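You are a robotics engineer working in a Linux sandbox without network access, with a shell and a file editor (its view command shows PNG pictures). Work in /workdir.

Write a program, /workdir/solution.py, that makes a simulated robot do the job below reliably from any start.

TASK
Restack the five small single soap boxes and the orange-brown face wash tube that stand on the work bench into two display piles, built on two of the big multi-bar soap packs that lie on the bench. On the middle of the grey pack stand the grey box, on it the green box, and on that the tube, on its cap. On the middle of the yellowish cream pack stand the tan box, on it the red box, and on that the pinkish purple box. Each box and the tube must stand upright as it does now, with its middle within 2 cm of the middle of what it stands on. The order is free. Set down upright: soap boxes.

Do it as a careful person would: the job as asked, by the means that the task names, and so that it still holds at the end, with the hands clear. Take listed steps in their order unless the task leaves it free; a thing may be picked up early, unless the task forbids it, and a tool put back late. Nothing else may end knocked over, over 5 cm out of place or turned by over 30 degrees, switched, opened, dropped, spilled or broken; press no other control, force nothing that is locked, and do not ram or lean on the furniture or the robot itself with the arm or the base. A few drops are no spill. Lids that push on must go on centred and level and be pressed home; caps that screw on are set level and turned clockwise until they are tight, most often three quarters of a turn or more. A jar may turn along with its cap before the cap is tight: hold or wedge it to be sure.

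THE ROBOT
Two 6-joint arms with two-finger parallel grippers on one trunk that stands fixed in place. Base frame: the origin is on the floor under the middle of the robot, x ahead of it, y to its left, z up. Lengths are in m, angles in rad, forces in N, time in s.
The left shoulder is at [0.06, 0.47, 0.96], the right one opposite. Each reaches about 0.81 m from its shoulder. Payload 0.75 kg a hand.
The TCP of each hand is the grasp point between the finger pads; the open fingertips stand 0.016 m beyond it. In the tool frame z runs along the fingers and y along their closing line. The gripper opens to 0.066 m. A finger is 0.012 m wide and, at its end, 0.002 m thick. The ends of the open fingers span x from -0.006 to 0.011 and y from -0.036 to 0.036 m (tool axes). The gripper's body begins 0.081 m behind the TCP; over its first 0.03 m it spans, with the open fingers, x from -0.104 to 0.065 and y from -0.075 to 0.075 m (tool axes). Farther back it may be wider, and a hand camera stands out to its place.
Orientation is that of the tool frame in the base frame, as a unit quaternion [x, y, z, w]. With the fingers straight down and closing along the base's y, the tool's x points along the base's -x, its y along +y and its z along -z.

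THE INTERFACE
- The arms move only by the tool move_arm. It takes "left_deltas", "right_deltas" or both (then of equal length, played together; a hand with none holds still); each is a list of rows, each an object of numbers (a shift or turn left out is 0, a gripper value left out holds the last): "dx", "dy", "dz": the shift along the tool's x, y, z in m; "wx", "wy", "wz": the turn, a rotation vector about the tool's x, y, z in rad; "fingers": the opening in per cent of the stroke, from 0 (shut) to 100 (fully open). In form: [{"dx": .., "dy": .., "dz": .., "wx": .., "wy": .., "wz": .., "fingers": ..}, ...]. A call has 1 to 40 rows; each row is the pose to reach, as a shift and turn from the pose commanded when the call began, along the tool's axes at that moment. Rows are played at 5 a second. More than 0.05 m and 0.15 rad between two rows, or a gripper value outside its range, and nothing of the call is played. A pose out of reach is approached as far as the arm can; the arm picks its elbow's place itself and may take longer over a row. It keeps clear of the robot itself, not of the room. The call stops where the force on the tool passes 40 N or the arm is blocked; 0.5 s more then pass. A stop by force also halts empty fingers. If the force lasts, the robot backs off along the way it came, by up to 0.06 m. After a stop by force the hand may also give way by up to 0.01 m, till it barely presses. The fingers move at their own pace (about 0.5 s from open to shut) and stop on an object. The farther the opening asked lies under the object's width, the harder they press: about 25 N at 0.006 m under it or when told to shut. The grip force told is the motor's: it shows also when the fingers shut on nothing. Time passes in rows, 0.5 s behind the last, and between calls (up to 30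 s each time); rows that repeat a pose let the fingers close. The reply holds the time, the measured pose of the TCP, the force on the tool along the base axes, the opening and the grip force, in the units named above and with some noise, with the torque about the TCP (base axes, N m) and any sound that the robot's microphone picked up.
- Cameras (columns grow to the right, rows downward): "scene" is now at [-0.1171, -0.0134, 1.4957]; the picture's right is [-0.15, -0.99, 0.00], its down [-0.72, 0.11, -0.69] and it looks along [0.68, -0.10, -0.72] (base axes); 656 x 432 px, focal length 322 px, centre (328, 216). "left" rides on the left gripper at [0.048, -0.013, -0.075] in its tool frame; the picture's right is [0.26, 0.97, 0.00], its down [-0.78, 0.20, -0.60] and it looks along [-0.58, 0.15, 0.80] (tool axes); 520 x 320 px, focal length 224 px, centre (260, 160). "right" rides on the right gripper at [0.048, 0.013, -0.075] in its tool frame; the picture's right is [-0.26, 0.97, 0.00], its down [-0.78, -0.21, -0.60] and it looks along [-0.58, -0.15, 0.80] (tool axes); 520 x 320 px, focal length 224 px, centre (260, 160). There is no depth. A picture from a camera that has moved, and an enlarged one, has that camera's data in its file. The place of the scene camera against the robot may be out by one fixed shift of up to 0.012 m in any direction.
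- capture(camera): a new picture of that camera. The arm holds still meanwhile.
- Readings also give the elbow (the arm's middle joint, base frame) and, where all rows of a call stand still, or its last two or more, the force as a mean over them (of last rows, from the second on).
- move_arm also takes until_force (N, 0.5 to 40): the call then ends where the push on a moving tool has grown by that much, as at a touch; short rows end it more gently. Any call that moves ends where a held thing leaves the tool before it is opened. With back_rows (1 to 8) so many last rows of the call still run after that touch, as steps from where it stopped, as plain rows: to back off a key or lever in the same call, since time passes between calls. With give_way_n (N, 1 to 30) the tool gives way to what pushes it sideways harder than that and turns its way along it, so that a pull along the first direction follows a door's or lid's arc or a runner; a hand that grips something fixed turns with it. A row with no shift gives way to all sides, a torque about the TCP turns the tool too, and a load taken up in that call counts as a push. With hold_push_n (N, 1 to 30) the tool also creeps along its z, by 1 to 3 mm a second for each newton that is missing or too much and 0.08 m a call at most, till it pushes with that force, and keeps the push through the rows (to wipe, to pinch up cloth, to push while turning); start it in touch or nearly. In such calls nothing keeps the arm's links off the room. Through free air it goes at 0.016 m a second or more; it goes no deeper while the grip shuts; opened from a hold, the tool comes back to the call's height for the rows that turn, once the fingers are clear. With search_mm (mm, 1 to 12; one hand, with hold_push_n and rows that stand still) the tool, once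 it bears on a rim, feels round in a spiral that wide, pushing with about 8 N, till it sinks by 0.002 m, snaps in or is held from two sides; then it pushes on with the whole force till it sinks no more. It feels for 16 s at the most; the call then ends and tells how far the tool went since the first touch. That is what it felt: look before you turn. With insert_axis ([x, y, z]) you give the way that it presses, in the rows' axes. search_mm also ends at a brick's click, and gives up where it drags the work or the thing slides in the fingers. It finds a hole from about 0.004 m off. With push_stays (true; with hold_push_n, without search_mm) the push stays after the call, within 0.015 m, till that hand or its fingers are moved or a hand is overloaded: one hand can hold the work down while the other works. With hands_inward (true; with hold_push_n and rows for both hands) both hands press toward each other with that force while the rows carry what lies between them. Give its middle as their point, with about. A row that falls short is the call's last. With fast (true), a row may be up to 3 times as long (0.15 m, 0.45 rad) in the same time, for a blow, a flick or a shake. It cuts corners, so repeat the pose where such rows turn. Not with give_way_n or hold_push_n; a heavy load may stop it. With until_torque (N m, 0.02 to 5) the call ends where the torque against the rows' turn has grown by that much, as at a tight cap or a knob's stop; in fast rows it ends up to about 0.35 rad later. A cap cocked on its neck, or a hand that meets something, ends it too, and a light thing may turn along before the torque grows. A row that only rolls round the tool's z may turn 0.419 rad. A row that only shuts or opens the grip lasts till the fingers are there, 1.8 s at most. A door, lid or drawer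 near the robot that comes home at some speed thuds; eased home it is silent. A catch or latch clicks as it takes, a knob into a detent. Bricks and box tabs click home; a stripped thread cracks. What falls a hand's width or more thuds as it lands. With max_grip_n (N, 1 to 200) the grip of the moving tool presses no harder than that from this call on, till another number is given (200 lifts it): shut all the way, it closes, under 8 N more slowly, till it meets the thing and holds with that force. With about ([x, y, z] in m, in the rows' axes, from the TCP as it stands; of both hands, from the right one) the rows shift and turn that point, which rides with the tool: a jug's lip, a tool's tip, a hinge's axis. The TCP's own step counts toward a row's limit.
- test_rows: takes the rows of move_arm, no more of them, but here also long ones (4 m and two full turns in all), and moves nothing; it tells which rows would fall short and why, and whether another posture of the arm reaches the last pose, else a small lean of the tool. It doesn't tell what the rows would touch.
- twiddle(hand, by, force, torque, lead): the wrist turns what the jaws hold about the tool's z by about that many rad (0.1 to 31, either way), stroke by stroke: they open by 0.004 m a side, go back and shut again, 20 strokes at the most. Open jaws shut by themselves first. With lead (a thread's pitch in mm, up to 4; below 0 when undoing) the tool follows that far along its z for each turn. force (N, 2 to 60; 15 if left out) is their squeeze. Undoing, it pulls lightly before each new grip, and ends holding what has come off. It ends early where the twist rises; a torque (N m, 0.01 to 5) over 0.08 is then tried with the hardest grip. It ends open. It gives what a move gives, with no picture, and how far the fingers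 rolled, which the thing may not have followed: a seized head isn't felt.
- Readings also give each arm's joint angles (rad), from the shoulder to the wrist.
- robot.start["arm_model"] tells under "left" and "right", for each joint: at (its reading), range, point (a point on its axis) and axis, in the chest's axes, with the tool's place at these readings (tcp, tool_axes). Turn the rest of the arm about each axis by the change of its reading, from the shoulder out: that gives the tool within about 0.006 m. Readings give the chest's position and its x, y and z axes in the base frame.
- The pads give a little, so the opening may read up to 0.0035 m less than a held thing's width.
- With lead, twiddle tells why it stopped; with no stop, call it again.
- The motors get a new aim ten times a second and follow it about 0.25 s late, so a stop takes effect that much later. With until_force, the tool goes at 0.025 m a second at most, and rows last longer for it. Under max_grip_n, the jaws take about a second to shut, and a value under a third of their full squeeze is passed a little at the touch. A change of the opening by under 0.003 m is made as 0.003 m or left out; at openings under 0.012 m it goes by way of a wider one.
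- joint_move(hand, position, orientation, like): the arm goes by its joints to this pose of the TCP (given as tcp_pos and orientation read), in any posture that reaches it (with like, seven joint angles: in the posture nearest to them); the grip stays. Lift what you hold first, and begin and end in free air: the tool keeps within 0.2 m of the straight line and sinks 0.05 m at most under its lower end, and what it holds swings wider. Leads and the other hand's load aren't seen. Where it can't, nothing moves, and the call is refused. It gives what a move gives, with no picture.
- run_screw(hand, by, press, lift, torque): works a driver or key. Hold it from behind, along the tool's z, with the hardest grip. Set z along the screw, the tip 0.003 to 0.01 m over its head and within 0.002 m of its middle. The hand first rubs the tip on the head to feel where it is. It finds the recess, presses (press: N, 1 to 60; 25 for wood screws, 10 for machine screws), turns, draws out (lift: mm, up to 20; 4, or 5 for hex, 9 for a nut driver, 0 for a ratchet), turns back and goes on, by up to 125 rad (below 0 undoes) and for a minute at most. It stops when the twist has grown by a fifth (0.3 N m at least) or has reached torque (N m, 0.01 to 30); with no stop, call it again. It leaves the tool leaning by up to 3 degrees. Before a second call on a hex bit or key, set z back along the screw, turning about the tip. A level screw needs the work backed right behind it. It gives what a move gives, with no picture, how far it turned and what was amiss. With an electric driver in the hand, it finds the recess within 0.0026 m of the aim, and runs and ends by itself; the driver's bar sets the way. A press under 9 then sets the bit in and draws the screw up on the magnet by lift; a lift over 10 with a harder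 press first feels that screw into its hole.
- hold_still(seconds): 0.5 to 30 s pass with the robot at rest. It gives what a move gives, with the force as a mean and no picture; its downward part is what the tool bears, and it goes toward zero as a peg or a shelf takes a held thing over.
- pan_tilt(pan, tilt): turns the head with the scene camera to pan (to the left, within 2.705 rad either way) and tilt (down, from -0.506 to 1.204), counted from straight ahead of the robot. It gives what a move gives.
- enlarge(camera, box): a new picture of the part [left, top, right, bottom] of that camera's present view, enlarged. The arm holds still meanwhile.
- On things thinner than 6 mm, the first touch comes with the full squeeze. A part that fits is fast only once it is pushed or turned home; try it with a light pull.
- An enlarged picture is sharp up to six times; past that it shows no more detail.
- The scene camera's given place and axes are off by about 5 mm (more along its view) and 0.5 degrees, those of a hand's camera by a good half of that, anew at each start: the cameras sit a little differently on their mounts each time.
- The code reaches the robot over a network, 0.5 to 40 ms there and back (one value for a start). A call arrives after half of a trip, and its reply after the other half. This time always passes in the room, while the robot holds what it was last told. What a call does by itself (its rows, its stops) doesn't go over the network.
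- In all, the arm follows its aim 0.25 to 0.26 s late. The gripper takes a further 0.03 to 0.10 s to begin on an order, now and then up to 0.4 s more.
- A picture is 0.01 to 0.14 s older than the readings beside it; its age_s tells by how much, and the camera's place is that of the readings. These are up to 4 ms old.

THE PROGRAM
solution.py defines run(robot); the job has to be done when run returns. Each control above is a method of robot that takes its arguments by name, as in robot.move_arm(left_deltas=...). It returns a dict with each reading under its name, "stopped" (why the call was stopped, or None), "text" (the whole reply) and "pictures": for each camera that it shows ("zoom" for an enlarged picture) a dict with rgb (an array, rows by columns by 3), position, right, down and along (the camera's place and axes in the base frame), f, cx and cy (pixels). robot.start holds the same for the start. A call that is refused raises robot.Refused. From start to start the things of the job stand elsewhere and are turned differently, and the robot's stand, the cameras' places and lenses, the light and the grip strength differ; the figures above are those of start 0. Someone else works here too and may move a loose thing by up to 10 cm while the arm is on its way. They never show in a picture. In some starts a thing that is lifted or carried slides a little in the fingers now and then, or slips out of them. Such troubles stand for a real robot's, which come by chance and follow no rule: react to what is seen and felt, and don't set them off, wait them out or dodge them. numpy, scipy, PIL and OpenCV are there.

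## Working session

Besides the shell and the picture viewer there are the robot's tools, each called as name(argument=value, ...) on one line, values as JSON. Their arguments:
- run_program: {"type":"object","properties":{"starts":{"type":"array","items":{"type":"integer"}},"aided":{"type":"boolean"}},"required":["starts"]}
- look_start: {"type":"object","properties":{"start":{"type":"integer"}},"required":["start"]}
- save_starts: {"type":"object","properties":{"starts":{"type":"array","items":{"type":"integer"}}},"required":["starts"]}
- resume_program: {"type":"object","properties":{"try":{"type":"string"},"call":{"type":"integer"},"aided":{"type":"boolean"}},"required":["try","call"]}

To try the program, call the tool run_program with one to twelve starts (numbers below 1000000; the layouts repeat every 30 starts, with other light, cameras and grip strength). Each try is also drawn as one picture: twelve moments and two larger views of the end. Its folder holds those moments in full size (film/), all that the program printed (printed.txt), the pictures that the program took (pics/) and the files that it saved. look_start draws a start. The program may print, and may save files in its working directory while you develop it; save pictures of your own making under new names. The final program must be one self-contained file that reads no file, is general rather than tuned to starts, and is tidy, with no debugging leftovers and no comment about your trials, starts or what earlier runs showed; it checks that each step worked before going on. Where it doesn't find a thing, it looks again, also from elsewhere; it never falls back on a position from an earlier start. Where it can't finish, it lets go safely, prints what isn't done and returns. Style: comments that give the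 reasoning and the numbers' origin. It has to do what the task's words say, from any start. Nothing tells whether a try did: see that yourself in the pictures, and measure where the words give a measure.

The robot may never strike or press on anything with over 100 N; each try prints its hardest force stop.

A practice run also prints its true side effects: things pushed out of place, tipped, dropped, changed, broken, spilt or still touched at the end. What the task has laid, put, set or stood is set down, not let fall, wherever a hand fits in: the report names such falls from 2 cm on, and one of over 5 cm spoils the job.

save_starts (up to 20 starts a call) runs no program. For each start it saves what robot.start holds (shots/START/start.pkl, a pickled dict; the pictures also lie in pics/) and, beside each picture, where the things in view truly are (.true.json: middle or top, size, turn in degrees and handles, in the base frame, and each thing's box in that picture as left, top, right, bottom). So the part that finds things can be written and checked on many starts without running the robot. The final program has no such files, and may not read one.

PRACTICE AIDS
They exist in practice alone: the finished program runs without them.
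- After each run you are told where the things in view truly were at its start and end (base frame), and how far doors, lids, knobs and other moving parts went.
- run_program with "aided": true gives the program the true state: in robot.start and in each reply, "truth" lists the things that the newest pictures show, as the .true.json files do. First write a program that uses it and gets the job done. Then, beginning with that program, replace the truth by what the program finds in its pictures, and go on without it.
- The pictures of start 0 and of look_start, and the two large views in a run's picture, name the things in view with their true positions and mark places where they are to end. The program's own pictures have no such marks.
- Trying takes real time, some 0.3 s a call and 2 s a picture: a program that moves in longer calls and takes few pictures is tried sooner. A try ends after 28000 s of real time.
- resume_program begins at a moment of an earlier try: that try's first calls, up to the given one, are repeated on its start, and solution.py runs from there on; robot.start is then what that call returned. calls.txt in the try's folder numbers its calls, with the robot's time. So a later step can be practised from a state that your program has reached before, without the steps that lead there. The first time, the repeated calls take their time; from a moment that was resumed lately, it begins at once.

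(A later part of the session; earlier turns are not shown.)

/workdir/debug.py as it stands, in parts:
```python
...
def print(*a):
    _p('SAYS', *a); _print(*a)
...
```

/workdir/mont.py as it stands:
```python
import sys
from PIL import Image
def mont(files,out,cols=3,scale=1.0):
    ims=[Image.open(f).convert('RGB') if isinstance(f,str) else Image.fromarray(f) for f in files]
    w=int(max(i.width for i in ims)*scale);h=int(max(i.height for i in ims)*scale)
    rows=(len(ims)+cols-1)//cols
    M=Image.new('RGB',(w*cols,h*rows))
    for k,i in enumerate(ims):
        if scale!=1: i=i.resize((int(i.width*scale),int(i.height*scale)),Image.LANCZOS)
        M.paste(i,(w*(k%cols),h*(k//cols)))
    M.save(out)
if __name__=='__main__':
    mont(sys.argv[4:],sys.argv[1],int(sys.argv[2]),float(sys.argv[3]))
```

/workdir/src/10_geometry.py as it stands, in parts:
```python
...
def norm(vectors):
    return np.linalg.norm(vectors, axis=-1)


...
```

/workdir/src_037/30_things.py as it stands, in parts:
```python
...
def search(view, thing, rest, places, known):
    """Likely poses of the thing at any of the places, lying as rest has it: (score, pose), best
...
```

```bash
cd /workdir && cat > t56.py <<'P'
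import glob,re,collections,numpy as np
G=collections.Counter(); S=collections.Counter(); runs=0; rs=set()
for f in sorted(glob.glob('runs/0*/trace.txt')):
    if int(f[5:8])<10: continue
    runs+=1; cur=None
    for l in open(f):
        m=re.search(r'PICK \w+ (\w+).*lean (\d+) head (-?\d+) \[(.*?)\]',l)
        if m:
            cur=m.group(1); g=[abs(float(x)) for x in m.group(4).split()]; key=('tube' if cur=='tube' else 'box',g[0],g[2]); G[key]+=1; n=0; emu=False; t0=None; put=False; lean=m.group(2); seen=False
        if cur is None: continue
        if 'SLIDE' in l or 'CORNER' in l: emu=True
        if ' PUT' in l: put=True
        if 'letgo' in l: n=0; put=False; t0=None
        t=float(l.split()[1]) if re.match(r'\s*\d+ +[\d.]+ ',l) else 0
        m=re.search(r'load \[(.*?)\] b(-?[\d.]+) a(\d+)',l)
        ev=None
        if m:
            n+=1
            if n==1: t0=t
            v=np.array([float(x) for x in re.split(r'[ |]',m.group(1))])
            e=re.search(r'err \[(.*?)\] tilt (\d+)',l)
            if n>1 and (np.linalg.norm(v[:3])>7 or (e and abs(float(e.group(1).split()[2]))>15)): ev='slid %.0f swing %.0f trueTilt %s'%(np.linalg.norm(v[:3]),v[4],e and e.group(2))
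        if '!! stopped' in l and 'left the tool' in l: ev='OUT'; n+=1
        if 'DANGLING' in l: ev='DANGLING'; n+=1
        if ev and not emu and not seen and t0 is not None:
            print(f.split('/')[1],key,'lean',lean,'check',n,'put'*put,'dt %.1f'%(t-t0),ev); S[key]+=1; seen=True; rs.add(f)
print(runs,len(rs)); print(G); print(S)
P
python t56.py
```

```text
011_start11 ('box', 0.0, 12.0) lean 15 check 3  dt 4.8 slid 0 swing 0 trueTilt 4
011_start11 ('box', 0.0, 0.0) lean 30 check 3  dt 7.4 slid 9 swing -3 trueTilt 4
011_start14 ('box', 0.0, 12.0) lean 15 check 3  dt 4.0 OUT
011_start17 ('box', 0.0, 0.0) lean 45 check 2  dt 2.3 slid 24 swing -0 trueTilt 0
011_start17 ('tube', 0.0, 15.0) lean 82 check 2  dt 1.9 slid 23 swing 0 trueTilt 1
011_start2 ('box', 0.0, 12.0) lean 38 check 3  dt 5.0 slid 12 swing -5 trueTilt 4
012_start11 ('tube', 0.0, 5.0) lean 75 check 3  dt 8.9 slid 8 swing -2 trueTilt 1
012_start17 ('box', 0.0, 0.0) lean 45 check 2  dt 1.8 slid 7 swing -1 trueTilt 0
012_start17 ('tube', 0.0, 5.0) lean 75 check 2  dt 2.4 slid 35 swing -1 trueTilt 1
012_start17 ('tube', 0.0, 5.0) lean 75 check 2  dt 2.1 slid 33 swing 2 trueTilt 1
012_start2 ('box', 0.0, 12.0) lean 38 check 3  dt 5.0 OUT
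012_start2 ('box', 0.0, 0.0) lean 15 check 2  dt 2.0 slid 33 swing -0 trueTilt 0
012_start2 ('box', 0.0, 0.0) lean 15 check 2  dt 2.5 slid 29 swing -0 trueTilt 0
012_start3 ('box', 0.0, 0.0) lean 45 check 4  dt 7.9 slid 22 swing -2 trueTilt 0
012_start3 ('box', 0.0, 0.0) lean 52 check 2  dt 1.9 slid 31 swing 1 trueTilt 0
013_start31 ('tube', 0.0, 12.0) lean 15 check 3  dt 10.2 slid 11 swing 6 trueTilt 8
013_start31 ('tube', 0.0, 12.0) lean 15 check 3  dt 8.6 slid 13 swing -1 trueTilt 5
013_start39 ('tube', 0.0, 12.0) lean 15 check 4  dt 15.4 slid 13 swing -1 trueTilt 3
014_start39 ('tube', 0.0, 12.0) lean 13 check 4  dt 15.5 slid 20 swing -12 trueTilt 4
015_start36 ('box', 0.0, 12.0) lean 23 check 3  dt 4.6 OUT
015_start42 ('box', 0.0, 0.0) lean 15 check 2  dt 29.1 slid 0 swing 0 trueTilt 42
016_start36 ('box', 0.0, 0.0) lean 15 check 3  dt 5.6 slid 7 swing 0 trueTilt 0
016_start36 ('tube', 0.0, 5.0) lean 68 check 2  dt 3.2 slid 0 swing 0 trueTilt 1
016_start36 ('box', 0.0, 0.0) lean 52 check 3  dt 4.2 OUT
016_start36 ('box', 0.0, 0.0) lean 15 check 3  dt 9.6 slid 10 swing 2 trueTilt 3
016_start36 ('tube', 0.0, 12.0) lean 13 check 3  dt 16.0 slid 8 swing -3 trueTilt 6
016_start44 ('box', 0.0, 0.0) lean 15 check 6 put dt 21.6 slid 7 swing 2 trueTilt 1
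016_start44 ('box', 0.0, 0.0) lean 23 check 4  dt 10.3 slid 10 swing -1 trueTilt 1
018_start47 ('box', 0.0, 0.0) lean 45 check 2  dt 2.5 slid 27 swing 3 trueTilt 0
018_start47 ('tube', 0.0, 15.0) lean 83 check 3  dt 9.9 slid 11 swing 1 trueTilt 2
019_start78 ('tube', 0.0, 5.0) lean 68 check 2  dt 2.5 slid 18 swing -0 trueTilt 1
020_start84 ('box', 0.0, 0.0) lean 53 check 3  dt 9.3 slid 10 swing -7 trueTilt 6
020_start85 ('box', 0.0, 0.0) lean 15 check 4  dt 9.5 slid 7 swing 1 trueTilt 1
021_start94 ('box', 0.0, 0.0) lean 30 check 3  dt 5.3 OUT
022_start97 ('tube', 0.0, 12.0) lean 19 check 2  dt 2.6 OUT
022_start97 ('tube', 0.0, 12.0) lean 19 check 3  dt 6.8 slid 8 swing 1 trueTilt 28
023_start101 ('tube', 0.0, 12.0) lean 14 check 2  dt 2.4 OUT
023_start101 ('tube', 0.0, 12.0) lean 13 check 2  dt 2.8 OUT
023_start92 ('box', 0.0, 12.0) lean 15 check 2  dt 2.4 slid 21 swing 1 trueTilt 0
024_start84 ('box', 0.0, 12.0) lean 53 check 2  dt 2.4 slid 26 swing -1 trueTilt 0
024_start84 ('box', 0.0, 0.0) lean 53 check 2  dt 1.9 slid 21 swing -6 trueTilt 0
024_start93 ('box', 0.0, 0.0) lean 15 check 2  dt 2.4 slid 24 swing -0 trueTilt 0
025_start112 ('box', 0.0, 12.0) lean 60 check 3  dt 4.8 slid 32 swing -0 trueTilt 0
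026_start126 ('box', 0.0, 0.0) lean 45 check 2  dt 1.9 slid 1 swing -1 trueTilt 0
026_start129 ('box', 0.0, 0.0) lean 30 check 2  dt 2.4 slid 35 swing 0 trueTilt 0
026_start131 ('box', 18.0, 12.0) lean 60 check 2  dt 2.3 slid 18 swing -2 trueTilt 0
027_start142 ('box', 18.0, 12.0) lean 68 check 2  dt 2.7 OUT
027_start144 ('box', 0.0, 0.0) lean 38 check 3  dt 8.2 slid 7 swing -5 trueTilt 5
032_start171 ('box', 0.0, 0.0) lean 15 check 2  dt 1.9 slid 22 swing 0 trueTilt 0
032_start171 ('box', 0.0, 0.0) lean 30 check 5 put dt 14.5 slid 8 swing -3 trueTilt 2
032_start171 ('box', 0.0, 0.0) lean 15 check 3  dt 14.0 slid 10 swing 0 trueTilt 1
033_start171 ('box', 0.0, 12.0) lean 60 check 4  dt 9.9 slid 16 swing -5 trueTilt 4
033_start175 ('box', 0.0, 0.0) lean 15 check 3  dt 4.7 OUT
034_start177 ('box', 0.0, 0.0) lean 53 check 2  dt 2.2 slid 21 swing -2 trueTilt 0
034_start178 ('box', 0.0, 0.0) lean 15 check 4  dt 18.9 slid 7 swing -0 trueTilt 1
035_start14 ('box', 0.0, 0.0) lean 30 check 3  dt 16.1 slid 11 swing -4 trueTilt 3
035_start14 ('box', 0.0, 0.0) lean 30 check 3  dt 17.0 slid 14 swing 2 trueTilt 8
036_start176 ('box', 18.0, 0.0) lean 8 check 2  dt 3.2 slid 23 swing -2 trueTilt 2
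036_start176 ('box', 0.0, 0.0) lean 45 check 2  dt 2.9 slid 22 swing 0 trueTilt 1
037_start14 ('box', 18.0, 12.0) lean 15 check 2  dt 2.8 slid 18 swing -0 trueTilt 0
037_start14 ('box', 0.0, 12.0) lean 15 check 3  dt 7.2 OUT
037_start3 ('box', 18.0, 0.0) lean 23 check 5  dt 2.5 slid 23 swing 9 trueTilt 10
038_start14 ('box', 18.0, 12.0) lean 23 check 3  dt 6.5 DANGLING
038_start176 ('box', 0.0, 0.0) lean 30 check 2  dt 2.3 slid 20 swing -1 trueTilt 0
038_start5 ('box', 0.0, 12.0) lean 38 check 2  dt 2.3 slid 23 swing 0 trueTilt 1
117 43
Counter({('box', 0.0, 0.0): 406, ('box', 0.0, 12.0): 134, ('box', 18.0, 0.0): 67, ('box', 18.0, 12.0): 55, ('tube', 0.0, 5.0): 54, ('tube', 0.0, 12.0): 50, ('tube', 0.0, 15.0): 35, ('tube', 0.0, 25.0): 17})
Counter({('box', 0.0, 0.0): 32, ('box', 0.0, 12.0): 11, ('tube', 0.0, 12.0): 9, ('tube', 0.0, 5.0): 5, ('box', 18.0, 12.0): 4, ('tube', 0.0, 15.0): 2, ('box', 18.0, 0.0): 2})
```

```bash
cd /workdir && cat t48.py; cat lib.py | head -70
```

```text
from lib import *
import sys
run=sys.argv[1]; L,_=logof(run)
for n in range(int(sys.argv[2]),int(sys.argv[3])+1):
    k,kw,d=L[n-1]
    if k in('move_arm','joint_move'):
        s='left' if 'left_deltas' in kw or kw.get('hand')=='left' else 'right'
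        print(n,k,len(kw.get(s+'_deltas',[])),d[s+'_tcp_pos'],d[s+'_ft_force'],d[s+'_grip_width'],d[s+'_grip_force'],np.round(d[s+'_joint angles'],2).tolist(),(d['stopped'] or '')[:50])
    else: print(n,k,kw.get('camera'))
import glob,pickle
for _f in sorted(glob.glob('/workdir/src/[0-9]*.py')): exec(compile(open(_f).read(),_f,'exec'))
from mont import mont
def load(s,run='004'): return pickle.load(open(f'/workdir/runs/{run}_start{s}/log.pkl','rb'))
def tframe(t): return frame(t['centre'],turn([0,0,np.radians(t['yaw'])]))
def draw(view,shape,T,img,col=(0,255,0)):
    P,D,_=shape.edges(T,view.eye,0.002)
    for u,v in view.project(apply(T,P)):
        if 0<=u<img.shape[1]-1 and 0<=v<img.shape[0]-1: img[int(round(v)),int(round(u))]=col
    return img
TRUE={'grey pack':'dusty rose soap pack','cream pack':'dusty lemon soap pack','grey box':'menthol soap box','green box':'aloe soap box','tube':'clay face wash tube','tan box':'shea soap box','red box':'tulsi soap box','purple box':'honey soap box'}
def mosaic(pics):
    x0=[int(round(pics[0]['cx']-p['cx'])) for p in pics]
    rgb=np.zeros((pics[0]['rgb'].shape[0],x0[-1]+656,3),np.uint8)
    for p,x in zip(pics,x0): rgb[:,x:x+656]=p['rgb']
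    return dict(pics[0],rgb=rgb)
def logof(run):
    L,st=pickle.load(open(f'/workdir/runs/{run}/log.pkl','rb'))
    for k,kw,d in L:
        for c,p in (d.get('pictures') or {}).items(): p['rgb']=cv2.imdecode(p['rgb'],1)
    return L,st
def pics(run,ns,out='pics/a.png',cols=3,scale=.7,gamma=.8):
    L,_=logof(run);mont([(255*(list(L[n-1][2]['pictures'].values())[0]['rgb']/255.)**gamma).astype(np.uint8) for n in ns],out,cols,scale)
def cases(run):
    L,_=logof(run);out=[]
    for name,n,pose,white,balls,tn,pr,sh,a in pickle.load(open(f'/workdir/runs/{run}/cases.pkl','rb')):
        TH=job_things();th=TH[tn];th.print=pr.astype(np.float32);th.sharpness=sh.astype(float)
        d=L[n-1][2];p=list(d['pictures'].values())[0];v=View(p,white=white,balls=balls);v.pose=pose;v.rgb=p['rgb']
        a=[[(TH[o],w) for o,w in x] if isinstance(x,list) else x for x in a]
        t=[t for t in d.get('truth',[]) if t['name']==TRUE[tn]]
        out.append((name,n,v,th,a,t[0] if t else None))
    return out
def show(v,th,T,others=()):
    img=(255*(v.rgb/255.)**.7).astype(np.uint8);m=unhidden(v,T,others)==0;img[m]=img[m]//2+np.array([90,0,0],np.uint8)
    P,D,_=th.shape.edges(T,v.eye,0.002)
    for u in v.project(apply(T,P)): cv2.circle(img,(int(round(u[0])),int(round(u[1]))),1,(0,0,255),-1)
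    return img
```

```bash
cd /workdir && ls && wc -l src/*.py && cat src/50_planning.py
```

```text
a.txt
b.txt
build.sh
cam.pkl
cam2.pkl
collect1.py
debug.py
ed.py
exp2.py
exp3.py
faces0.pkl
faces1.pkl
final_028.py
kin.py
lib.py
m.png
mm.py
mont.py
mv.py
odd.sh
pics
replay.py
replay2.py
res0.pkl
res1.pkl
rs.py
runs
shots
solution.py
src
src_012
src_014
src_016
src_019
src_021
src_027
src_034
src_035a
src_036
src_037
start0
t1.py
t10.py
t11.py
t11b.py
t12.py
t13.py
t14.py
t15.py
t16.py
t17.py
t18.py
t19.py
t2.py
t20.py
t21.py
t22.py
t23.py
t24.py
t25.py
t26.py
t27.py
t28.py
t29.py
t3.py
t30.py
t30b.py
t31.py
t32.py
t33.py
t34.py
t35.py
t36.py
t37.py
t38.py
t39.py
t4.py
t40.py
t41.py
t42.py
t43.py
t44.py
t45.py
t46.py
t47.py
t48.py
t49.py
t5.py
t50.py
t51.py
t52.py
t53.py
t54.py
t55.py
t56.py
t6.py
t7.py
t8.py
t9.py
tr.py
tt.sh
tubes.pkl
unused.py
vis0.py
   183 src/10_geometry.py
   119 src/20_pictures.py
   500 src/30_things.py
   258 src/35_scene.py
    48 src/40_arm.py
   195 src/42_motion.py
   205 src/50_planning.py
   305 src/60_handling.py
   334 src/70_job.py
  2147 total


# ---------------------------------------------------------------- planning

BACK = 0.07         # the fingers come and go along themselves over this length
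LIFT = 0.03         # things are lifted this far, and checked, before they are carried off
HOVER = 0.055       # and brought in this high: one that slides leaves the fingers within 0.05 m
NEAR = 0.16         # what stands this near a thing may meet the hand that takes it
ROOM = 0.025        # wanted around the robot on its way: it cuts corners and sags


def short_of(wanted, value):
    return np.maximum(wanted - value, 0)


def grasps_of(thing):
    """Tool poses in the thing's frame, with the opening and the cost of each. The fingers close
    near its centre of mass and so deep that it may slide some way, across its y if they can."""
    leans = np.arange(-24, 24) * np.pi / 24
    across_x, across_y, across_z = turn(np.pi / 2 * UP), np.eye(3), turn([np.pi / 2, 0, 0])
    if thing.is_tube:
        # At heights of 0.07 to 0.11 m it is 36 to 23 mm thick. Across its x it fits the fingers
        # only low down, where it is 50 mm wide, and only if they come from the side. Where it
        # lies rolled over, fingers that stay level keep off the bench.
        kinds = [((0, 0, z), across_y, leans, opening, cost)
                 for z, opening, cost in ((-0.015, STROKE, 0.0), (0.005, STROKE, 0.3), (0.025, 0.06, 1.5))]
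        kinds += [((0, y, -0.012), turn(roll * UP) @ across_x, leans[np.abs(np.sin(leans)) > 0.7], STROKE,
                   2.5 + 200 * abs(y) + 2 * abs(roll))
                  for y, roll in grid(span(0.006, 0.006), span(0.25, 0.25))]
    else:       # the narrow opening leaves 9 mm a side, for close neighbours
        kinds = [((x, 0, z), across_y, leans, opening, 130 * abs(z) + 110 * abs(x) + 70 * (STROKE - opening))
                 for x in span(0.018, 0.018) for z in (0, 0.012) for opening in (STROKE, 0.055)]
        kinds += [((x, -side * 0.008, 0), across_z, leans[side * np.cos(leans) > 0.5], STROKE, 60 * abs(x))
                  for x in span(0.018, 0.018) for side in (-1, 1)]      # for a box that lies flat
    grasps = [(frame(place, axes @ tool_axes(half, sign * lean)), opening, cost)
              for place, axes, some, opening, cost in kinds
              for half, sign in ((0, 1), (np.pi, -1)) for lean in some]
    return tuple(map(np.array, zip(*grasps)))


def shoves_of(thing, way):
    """As grasps_of, but to move the thing that way along the bench. The fingertips push it from
    behind, too low to tip it, and if there is room 2 cm apart, so that it doesn't swerve.
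    Or they bear down on its top and drag it; they hold there only if they are steep."""
    behind = thing.position + way * ((thing.shape.corners @ (way @ thing.pose[:3, :3])).min() - 0.008)
    top = thing.position + UP * (rest_height(thing, -thing.pose[:3, :3]) - 0.014)
    kinds = [(np.r_[behind[:2], BENCH_Z + 0.018], swing, lean, opening, cost)
             for opening, cost in ((0.02, 0), (0.004, 2))
             for swing, lean in grid(span(0.9, 0.3), (0.5, 0.7, 0.9))]
    kinds += [(top, swing, lean, 0.02, 6 + 10 * lean) for swing, lean in grid(span(3, 0.5), (0.25, 0.55))]
    shoves = [(np.linalg.inv(thing.pose) @ frame(tips, tool_axes(bearing(way) + swing + half, sign * lean))
               @ frame((0, 0, -0.016)), opening, cost)
              for tips, swing, lean, opening, cost in kinds for half, sign in ((0, 1), (np.pi, -1))]
    return tuple(map(np.array, zip(*shoves)))


class Planner:
    """Finds grasps, places and ways for one arm among what the scene holds."""

    def __init__(self, arm, scene):
        self.arm, self.scene = arm, scene

    def gaps(self, points, radii, others):
        """Least distance from each set of balls to the bench, the walls and the others,
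        and to the clutter, whose height is only known to be no more than is mapped."""
        right, left = self.scene.walls      # the wall stands right at the bench's right end
        _, y, z = np.moveaxis(points, -1, 0)
        solid = np.min([z - BENCH_Z + 0.005, left + 0.1 - y, y - right], axis=0)
        for other, where in others:
            near = norm(points - where[:3, 3]) < 0.2
            solid[near] = np.minimum(solid[near], distance_to(other, where, points[near]))
        clutter = self.scene.look_up(self.scene.clutter, points)
        return (solid - radii).min(-1), (clutter - radii).min(-1)

    def hidden(self, points, radii, spots, eye):
        """For each set of balls, the share of its spots that they hide from eye."""
        rays = unit(eye - spots)
        along = np.einsum("nsk,nbk->nsb", rays, points) - (rays * spots).sum(-1)[..., None]
        beside = ((points[:, None] - spots[:, :, None]) ** 2).sum(-1) - along ** 2
        return ((beside < radii ** 2) & (along > 0)).any(-1).mean(-1)

    def costs(self, thing, stands, grasps, others, watched=False):
        """How awkward it is to take up or set down the thing, for each stand (rows) and grasp
        (columns); infinite where it can't be done. If watched, the head has to see the thing."""
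        local, openings = grasps[:2]
        costs = np.full((len(stands), len(local)), np.inf)
        # The fingers close level and point downward, if need be with the hand's camera above them.
        x, y, z = np.moveaxis(np.einsum("sk,gkj->sgj", stands[:, 2, :3], local[:, :3, :3]), -1, 0)
        pairs = np.argwhere((np.abs(y) < 0.35) & (z < -0.05) & (x < 0.72))
        for first in range(0, len(pairs), 1000):
            rows, columns = pairs[first:first + 1000].T
            costs[rows, columns] = self.awkwardness(thing, stands[rows], stands[rows] @ local[columns],
                                                    openings[columns], others, watched)
        return costs

    def awkwardness(self, thing, stands, hands, openings, others, watched):
        """The cost of each of these tool poses at the thing on its stand, and of the ways to and
        from it. An easy one costs under 1, and one with 1 cm of room about 4. With 4 mm, twice
        the error of the hand's pose, it is ruled out."""
        strain, gap, clutter = np.zeros(len(hands)), np.ones(len(hands)), np.ones(len(hands))
        for rise, back in ((HOVER if watched else LIFT, 0), (0, BACK), (0, BACK / 2), (0, 0)):
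            alive = np.flatnonzero((strain <= 1.2) & (gap > 0.004))
            poses = frame(rise * UP) @ hands[alive] @ frame((0, 0, -back))
            more, points, radii = self.arm.body(poses, openings[alive])
            gaps = self.gaps(points, radii, others)
            strain[alive], gap[alive] = np.maximum(strain[alive], more), np.minimum(gap[alive], gaps[0])
            clutter[alive] = np.minimum(clutter[alive], gaps[1])
        # The gripper's body has to clear the thing itself.
        local = apply(np.linalg.inv(stands[alive]), points[:, FINGER_BALLS:])
        own_gap = (distance_to(thing, np.eye(4), local) - radii[FINGER_BALLS:]).min(-1)
        gap[alive] = np.minimum(gap[alive], own_gap)
        cost = 3 * strain ** 2 + 3 * strain ** 8 + 0.5 * (1 + hands[:, 2, 2])
        cost += (short_of(0.022, gap) / 0.007) ** 2 + (short_of(0.018, clutter) / 0.007) ** 2
        # The hand's camera should look at a slant: from straight above it sees one face only.
        cost += 6 * short_of(hands[:, 2, 0], -0.25) + 20 * short_of(hands[:, 2, 0], 0.3)
        if watched:
            eye, spots = self.scene.plain.eye, apply(stands[alive], thing.spots[::len(thing.spots) // 12])
            cost[alive] += 6 * self.hidden(points, radii, spots, eye) ** 2
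            if thing.is_tube:   # its swing in the fingers shows best along their closing line
                cost += 3 * np.cross(hands[:, :3, 1], unit(hands[:, :3, 3] - eye))[:, 2] ** 2
        return np.where((strain <= 1.2) & (gap > 0.004), cost, np.inf)

    def viewpoint(self, target, heading, lean, distance, thing=None):
        """A roomy pose, with about that heading, lean and distance, that has the target (where
        the thing stands) in plain view."""
        choices = grid(span(3.0, 0.3), [0.1, 0.35, 0.6, 0.85], distance + np.arange(4) * 0.03)
        poses = np.array([frame(target, tool_axes(heading + swing, slant)) @ frame((0.035, 0, -back))
                          for swing, slant, back in choices])
        strain, points, radii = self.arm.body(poses, STROKE)
        gap, clutter = self.gaps(points, radii, self.scene.obstacles())
        sight = np.linspace(target, apply(poses, np.array([[0.048, 0, -0.075]]))[:, 0], 12, axis=1)
        free = self.gaps(sight, 0.0, self.scene.placed(thing))[0]
        cost = (np.abs(choices[:, 0]) + np.abs(choices[:, 1] - lean) + 8 * choices[:, 2] + strain ** 2
                + 100 * (short_of(0.05, gap) + short_of(0.03, clutter) + short_of(0.025, free)))
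        cost[(strain > 0.8) | (gap < 0.03)] = np.inf
        if not np.isfinite(cost.min()):
            raise Trouble(f"the {self.arm.side} hand has no place to look from")
        return poses[cost.argmin()]

    def station(self, pose):
        """A pose as the wrist's place and the tool's heading, roll and pitch. Blending these keeps
        the wrist within reach and a held thing upright."""
        wrist = pose[:3, 3] - self.arm.links.hand * pose[:3, 2]
        heading, roll, pitch = Rotation.from_matrix(pose[:3, :3]).as_euler("ZXY")
        swing = bearing(wrist - self.arm.links.shoulder)
        heading = swing + (heading - swing + np.pi) % (2 * np.pi) - np.pi   # as the wrist can turn to it
        return np.r_[wrist, heading, roll, pitch % (2 * np.pi)]

    def poses_along(self, stations, pace):
        """Poses through the stations, at most pace metres apart, starting and ending gently."""
        steps = np.diff(stations, axis=0)
        lengths = np.r_[0, np.cumsum(norm(steps[:, :3]) + 0.2 * norm(steps[:, 3:]) + 1e-9)]
        count = int(lengths[-1] / pace) + 5
        speeds = np.minimum(np.minimum(np.arange(count) + 1, count - np.arange(count)), 5)
        marks = np.cumsum(speeds) / speeds.sum() * lengths[-1]
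        blend = np.array([np.interp(marks, lengths, column) for column in stations.T]).T
        poses = np.tile(np.eye(4), (count, 1, 1))
        poses[:, :3, :3] = Rotation.from_euler("ZXY", blend[:, 3:]).as_matrix()
        poses[:, :3, 3] = blend[:, :3] + self.arm.links.hand * poses[:, :3, 2]
        return poses

    def detours(self, ends):
        """Lists of stations from one end to the other, the shortest first: up, drawn in
        toward the shoulder and across, turning on the way, before it or after it."""
        shoulder, ways = self.arm.links.shoulder, [ends]
        rises = -0.06, -0.03, 0, 0.02, 0.04, 0.07, 0.1, 0.14, 0.18, 0.24    # the piles get 0.36 m tall
        for rise, radius in grid(rises, (0.6, 0.48, 0.38, 0.28)):
            up = ends.copy()
            up[:, 2] = np.maximum(ends[:, 2], ends[:, 2].max() + rise)
            out = up[:, :2] - shoulder[:2]
            length = norm(out)[:, None]
            most = np.sqrt(np.maximum((STRETCH - 0.02) ** 2 - (up[:, 2:3] - shoulder[2]) ** 2, 0.04))
            up[:, :2] = shoulder[:2] + unit(out) * np.minimum(length, most)
            near = up.copy()
            near[:, :2] = shoulder[:2] + unit(out) * np.minimum(np.minimum(length, most), radius)
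            for middle in ([], [np.r_[near[0, :3], near[1, 3:]]], [np.r_[near[1, :3], near[0, 3:]]]):
                ways.append(np.array([ends[0], up[0], near[0], *middle, near[1], up[1], ends[1]]))
                ways.append(np.array([ends[0], near[0], *middle, near[1], ends[1]]))
        return sorted(ways, key=lambda way: norm(np.diff(way, axis=0) * [1, 1, 1, 0.2, 0.2, 0.2]).sum())

    def route(self, start, goal, load=None, held=None, pace=0.035):
        """Poses from start to goal with room all along, or None. A load rides at held in the hand."""
        others, best = self.scene.obstacles(load), (-np.inf, None)
        for way in self.detours(np.array([self.station(start), self.station(goal)])):
            poses = np.r_[start[None], self.poses_along(way, 0.02)]
            strain, points, radii = self.arm.body(poses, STROKE if load is None else self.arm.width)
            if strain.max() > max(1.0, strain[0], strain[-1]) + 0.05:
                continue
            rooms = np.array(self.gaps(points, radii, others))
            gap = rooms[0]
            if load is not None:    # it is given room to slide as well
                corners = load.shape.corners[::4 if load.is_tube else 1]
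                spots = apply(poses @ held, np.r_[load.spots[::3], corners])
                hanging, slid = (self.gaps(spots - depth * UP, 0.0, others) for depth in (0, HOVER - ROOM))
                gap, rooms = np.minimum(gap, hanging[0]), np.min([rooms, hanging, slid], axis=0)
            # Near its ends a way can't have more room than they have.
            gone = np.r_[0, np.cumsum(norm(np.diff(poses[:, :3, 3], axis=0)))]
            wanted = np.minimum(rooms[:, :1] + 0.15 * gone, rooms[:, -1:] + 0.15 * (gone[-1] - gone))
            spare = (rooms - np.minimum(ROOM, wanted)).min(1)
            score = min(spare[0], 0) + 0.5 * min(spare[1] + 0.005, 0)
            if gap.min() > min(0.004, gap[0], gap[-1]) - 0.001 and score > best[0]:
                best = score, way
            if best[0] > -0.002:
                break
        return None if best[1] is None else self.poses_along(best[1], pace)
```

```bash
cd /workdir && cat src/60_handling.py
```

```text
# ---------------------------------------------------------------- taking up and setting down

EMPTY = 0.003       # fingers that shut further hold nothing, not even the tube by its crimp


def heading_of(hand):
    return np.arctan2(-hand[0, 1], hand[1, 1])


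class Hand:
    """One arm at work: it looks, grasps, carries and sets down, and checks each of these."""

    def __init__(self, arm, scene):
        self.arm, self.scene = arm, scene
        self.planner = Planner(arm, scene)
        self.load = self.held = None        # the thing in the fingers, and its pose in the tool frame
        self.looks = self.seeks = 0         # how often it has looked to true itself up, and to seek
        # Over its own shoulder the hand is out of the head's view of the bench.
        self.home = frame(arm.links.shoulder + [0.2, 0, 0.2], tool_axes(0, 0))

    def route(self, goal):
        pace = 0.04 if self.load is None else 0.025     # a row lasts 0.2 s
        route = self.planner.route(self.arm.pose, goal, self.load, self.held, pace)
        if route is None:
            raise Trouble(f"the {self.arm.side} hand finds no free way")
        return route

    def route_over(self, stand):
        return self.route(shifted(stand, HOVER * UP) @ np.linalg.inv(self.held))

    def park(self):
        if norm(self.arm.pose[:3, 3] - self.home[:3, 3]) > 0.04:
            self.arm.follow(self.route(self.home), learn=False)     # folded up, it sags less than at work
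            self.arm.anchor()

    def edge_away(self):
        """Go 5 cm straight, whichever way leaves the most room."""
        arm, hand = self.arm, self.arm.pose

        def room(way):
            poses = np.array([shifted(hand, far * way) for far in (0.015, 0.03, 0.05)])
            strain, points, radii = arm.body(poses, arm.width)
            gaps = self.planner.gaps(points, radii, self.scene.obstacles())[0]
            return gaps.sum() - max(strain.max() - 1, 0)

        ways = unit(np.array([-hand[:3, 2], UP, UP - hand[:3, 2], self.home[:3, 3] - hand[:3, 3]]))
        arm.straight(shifted(hand, 0.05 * max(ways, key=room)), learn=False)

    def sight(self, thing, wide=False):
        """Find the thing with the hand's camera, and from that where the hand truly is; False if
        it isn't there. If wide, the other things in the picture help to fix the hand's turn."""
        arm, placed = self.arm, self.scene.placed
        view, hand, spread = arm.view(), arm.pose, arm.spread()
        camera, middle, found = view.pose, hand[:3, 3], []
        things = [thing] + [other for other, _ in placed(thing) if wide
                            and norm(other.position - view.eye) < 0.5
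                            and view.holds(view.project(other.position))]

        def poses_of(step):
            return [nudge(other.pose, step, middle) for other in things]

        for lead in things[:3]:
            view.pose = camera
            reach = min(0.05, 2 * (spread[:3].max() + spread[3:].max() * norm(lead.position - middle)))
            seen = track(view, lead, lead.pose, reach, placed(lead), spread, middle)
            step = difference(lead.pose, seen, middle)
            for reaches in ((0.006, 0.003), (0.0015, 0.001)) * wide:
                pairs = list(zip(things, poses_of(step)))
                sights = [(view, other, [pair for pair in pairs if pair[0] is not other]) for other in things]
                step = fit(sights, poses_of, spread, step, reaches)
            change = np.linalg.inv(nudge(np.eye(4), step, middle))
            view.pose = change @ camera
            beliefs, areas = np.array([evidence(view, one, one.pose, placed(one)) for one in things]).T
            found.append((np.average(beliefs, weights=areas + 1e-6), beliefs[0], change))
            if found[-1][0] > CERTAIN:
                break
        _, belief, change = max(found, key=lambda result: result[0])
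        if belief < CONFIRMED:
            return False
        # From close by, the tube's smooth side tells little of how far off and how tilted it is.
        noise = doubt(0.001, 0.005) if len(things) > 1 else doubt(0.001, 0.015) * (6 if thing.is_tube else 1)
        arm.locate(difference(hand, change @ hand), noise)
        view.pose = change @ camera
        learn_print(view, thing, thing.pose, placed(thing))
        if wide:
            self.scene.carve(view, view.scale(thing.position))
        return True

    def look_at(self, thing, heading, lean=0.4):
        self.arm.follow(self.route(self.planner.viewpoint(thing.position, heading, lean, 0.11, thing)))
        self.scene.check_near(thing.position, NEAR)
        if self.sight(thing, wide=True):
            return True
        self.arm.distrust()
        return False

    def true_up(self):
        """Looks at boxes from three sides set the joints' zeros apart, so that the hand's pose
        is known to about 2 mm and half a degree wherever it goes."""
        shoulder = self.arm.links.shoulder
        boxes = [thing for thing, _ in self.scene.placed() if thing.is_box]
        while self.looks < 3:
            if not boxes:
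                raise Trouble(f"the {self.arm.side} hand's camera can't make out any box")
            swing, lean, distance = ((0.9, 0.3, 0.4), (0.0, 0.8, 0.6), (-0.9, 0.5, 0.45))[self.looks]
            box = min(boxes, key=lambda box: abs(norm(box.position - shoulder) - distance))
            if self.look_at(box, bearing(box.position - shoulder) + swing * np.sign(shoulder[1]), lean):
                self.looks += 1
            else:
                boxes.remove(box)

    def seek(self, thing):
        """Look for a thing that the head can't see, from higher than the tube and each time from
        another side. For one that was never seen, the hand goes over its half of the bench."""
        shoulder = self.arm.links.shoulder
        swing, y = np.sign(shoulder[1]) * np.array([(-0.5, 0.1), (0.5, 0.3), (0.0, 0.5)][self.seeks % 3])
        self.seeks += 1
        place = (MID_BENCH[0], y) if thing.last is None else thing.last[:2, 3]
        target = np.r_[place, BENCH_Z + 0.03]
        outlook = self.planner.viewpoint(target, bearing(target - shoulder) + swing, 0.35, 0.22)
        self.arm.follow(self.route(outlook))
        view = self.arm.view()
        self.scene.find_again(thing, view, lambda *_: view)
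        thing.alarms = 2        # the head, which could not find it, won't confirm it either

    def check_load(self):
        """See how the load sits in the fingers, and return how far (m) it has slid or swung. The
        hand's camera is too near the tube to see that; where the head can't either, this is None."""
        arm, thing, hand = self.arm, self.load, self.arm.pose
        if arm.width < EMPTY:
            raise Trouble(f"the {thing.name} has slipped out")
        thing.pose = hand @ self.held
        looks = [(arm.view(), [])] if thing.is_box else []
        looks.append((self.scene.close_up(thing, thing.pose, 0.035), self.scene.placed(thing)))
        results = track_in_hand(looks, thing, hand, self.held)
        disputed = any(belief < REFUTED and area > 2e-3 for belief, area, _ in results)
        for (view, others), (belief, area, pose) in zip(looks, results):
            slid = norm(apply(pose, thing.shape.corners) - apply(thing.pose, thing.shape.corners)).max()
            needed = CERTAIN if disputed else 0.6 if slid > 0.008 else CONFIRMED
            firm = thing.is_tube or norm(difference(thing.pose, pose)[3:]) < 0.35
            if firm and belief > needed and area > (1e-3 if others else 6e-4):      # the head is farther off
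                thing.pose, self.held = pose, np.linalg.inv(hand) @ pose
                learn_print(view, thing, pose, others)
                return slid
        if thing.is_box:
            raise Dangling(f"the {thing.name} is no longer firm in the fingers")
        return None

    def watch_load(self):
        """Find the load with the head's camera, which also shows what it is to stand on."""
        arm, thing, hand = self.arm, self.load, self.arm.pose
        if thing.is_tube:       # check_load has just done so
            return
        guess, others = hand @ self.held, self.scene.placed(thing)
        view = self.scene.close_up(thing, guess)
        pose = track(view, thing, guess, 0.008, others, arm.spread())
        belief, area = evidence(view, thing, pose, others)
        if belief > CONFIRMED and area > 1e-3:
            arm.locate(difference(guess, pose, hand[:3, 3]), doubt(0.0015, 0.012))
        thing.pose = arm.pose @ self.held

    def scoop(self, thing, goal):
        """A box that lies flat leaves the open fingers 1 mm a side. With the hand rolled, one
        finger comes down 6 mm beside it and pushes it a little; then the other swings down over
        its edge. The hand rolls to the side where it has more room."""
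        path = [(0.006, 0.036, 0.25), (0.006, 0.017, 0.25), (-0.003, 0.017, 0.25),
                (-0.005, 0.017, 0.0), (-0.005, 0.0, 0.0)]

        def stops(across):
            tip = goal[:3, 3] + across * STROKE / 2 + 0.016 * goal[:3, 2]
            return np.array([nudge(goal, np.r_[out * across + rise * UP, roll * np.cross(UP, across)], tip)
                             for out, rise, roll in path])

        def room(poses):
            strain, points, radii = self.arm.body(poses[:3], STROKE)
            gaps = self.planner.gaps(points, radii, self.scene.obstacles(thing))
            return np.min(gaps) - 0.02 * strain.max() ** 4

        for stop in max(stops(goal[:3, 1]), stops(-goal[:3, 1]), key=room):
            self.arm.straight(stop, 0.008)
            self.arm.settle(stop)

    def close_in(self, thing, grasp):
        """From BACK before the grasp, bring the fingers around the thing, looking on the way."""
        arm, tight = self.arm, thing.is_box and abs(grasp[2, 1]) > 0.5
        self.scene.check_near(thing.position, NEAR)
        for back in (0.04, 0.04) if tight else (0.04, 0.0, 0.0):
            # Either camera's word will do: the head's only refines less.
            if not self.sight(thing) and self.scene.still_there(thing) <= CONFIRMED:
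                raise Trouble(f"neither camera shows the {thing.name} in its place")
            stop = thing.pose @ grasp @ frame((0, 0, -back))
            if norm(stop[:3, 3] - arm.pose[:3, 3]) > 0.01:
                arm.straight(stop)
            arm.settle(stop, 0.002 + back / 40)
        if tight:
            self.scoop(thing, thing.pose @ grasp)

    def pick(self, thing, grasp, opening):
        """Take the thing up. If it slides toward the fingertips as it is lifted, set it back and
        take hold again."""
        arm = self.arm
        for retries in (2, 1, 0):
            arm.opening, stand = opening, thing.pose
            arm.follow(self.route(stand @ grasp @ frame((0, 0, -BACK))))
            self.close_in(thing, grasp)
            arm.grip(0.0)
            self.load, self.held = thing, np.linalg.inv(arm.pose) @ thing.pose
            try:
                self.check_load()
                arm.straight(shifted(arm.pose, (LIFT + 0.004) * UP), 0.007)     # the load makes the arm sag
                if (self.check_load() or 0) < 0.015 or not retries:
                    return
                self.put(stand)
            except Dangling:
                self.abandon()      # its old place is right below
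                raise

    def shove(self, thing, contact, opening, stand):
        """Move the thing along the bench to the stand, with the fingertips."""
        arm, start, way = self.arm, thing.pose @ contact, stand[:3, 3] - thing.position
        arm.opening = opening
        arm.follow(self.route(start @ frame((0, 0, -BACK))))
        self.scene.check_near(thing.position, NEAR)
        arm.settle(start @ frame((0, 0, -0.025)))
        arm.straight(start, 0.006, learn=False)
        arm.follow([shifted(start, share * way) for share in np.linspace(0, 1, 20)], learn=False)
        thing.pose = stand
        arm.straight(arm.pose @ frame((0, 0, -BACK)))
        self.edge_away()        # the fingers need more room to open again

    def carry(self, stand):
        """Bring the load over the stand. False if it has shifted so far that this needs a new plan."""
        arm, thing = self.arm, self.load
        route = self.route_over(stand)
        # It is checked once more before it comes over anything, in case it hangs lower by then.
        far = np.flatnonzero(norm(apply(route, self.held[None, :3, 3])[:, 0] - stand[:3, 3]) > 0.11)
        if len(far) > 6:
            arm.follow(self.route(route[far[-1]]))
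            if (self.check_load() or 0) > 0.005:
                return False
            route = self.route(route[-1])
        arm.follow(route)
        slid = self.check_load()
        if slid is None:
            raise Trouble(f"no camera shows how the {thing.name} is held")
        return slid < 0.012

    def put(self, stand):
        """Lower the load from over the stand until it rests there, let go and draw back."""
        arm, thing = self.arm, self.load
        for height in (0.02, 0.007):
            if thing.position[2] - stand[2, 3] > height - 0.005:
                self.watch_load()
                goal = shifted(stand, height * UP) @ np.linalg.inv(self.held)
                arm.straight(goal, 0.006)
                arm.settle(goal)
                self.check_load()
        self.scene.check_near(stand[:3, 3], 0.03, thing)
        self.watch_load()
        goal = stand @ np.linalg.inv(self.held)
        arm.settle(shifted(goal, 0.006 * UP))
        self.touch_down(goal, 0.02)
        thing.pose = stand
        self.let_go()

    def touch_down(self, start, most):
        """Lower the hand from start until the load rests, or by most. The force reading is
        mostly friction; the touch shows as the hand falling behind its aim."""
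        for depth in np.arange(0, most, 0.003):
            self.arm.straight(shifted(start, -depth * UP), 0.004, learn=False)
            if self.arm.pose[2, 3] - start[2, 3] + depth > 0.005:
                return

    def let_go(self):
        arm = self.arm
        arm.grip(min(STROKE, arm.width + 0.022))
        self.load = None
        arm.straight(arm.pose @ frame((0, 0, -BACK)))
        arm.opening = STROKE

    def withdraw(self):
        """Take the hand home, unless it holds something. A load that has slipped out is given
        room as if it stood right below, until it has been found."""
        arm, thing = self.arm, self.load
        if thing is not None:
            if arm.width >= EMPTY:
                return
            below = arm.pose @ self.held
            thing.pose = shifted(below, -min(0.05, below[2, 3] - BENCH_Z - thing.size[2] / 2) * UP)
            thing.lose()
            self.load = None
        for _ in range(3):
            _, points, radii = arm.body(arm.pose[None], arm.width)
            roomy = self.planner.gaps(points, radii, self.scene.obstacles())[0][0] > 0.012
            if roomy and self.planner.route(arm.pose, self.home) is not None:
                break
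            self.edge_away()
        arm.opening = STROKE
        self.park()

    def abandon(self):
        """Set the load down on whatever is below it, by touch alone."""
        self.touch_down(self.arm.pose, self.arm.pose[2, 3] - BENCH_Z - 0.016)
        self.load.pose = self.arm.pose @ self.held
        self.let_go()
```

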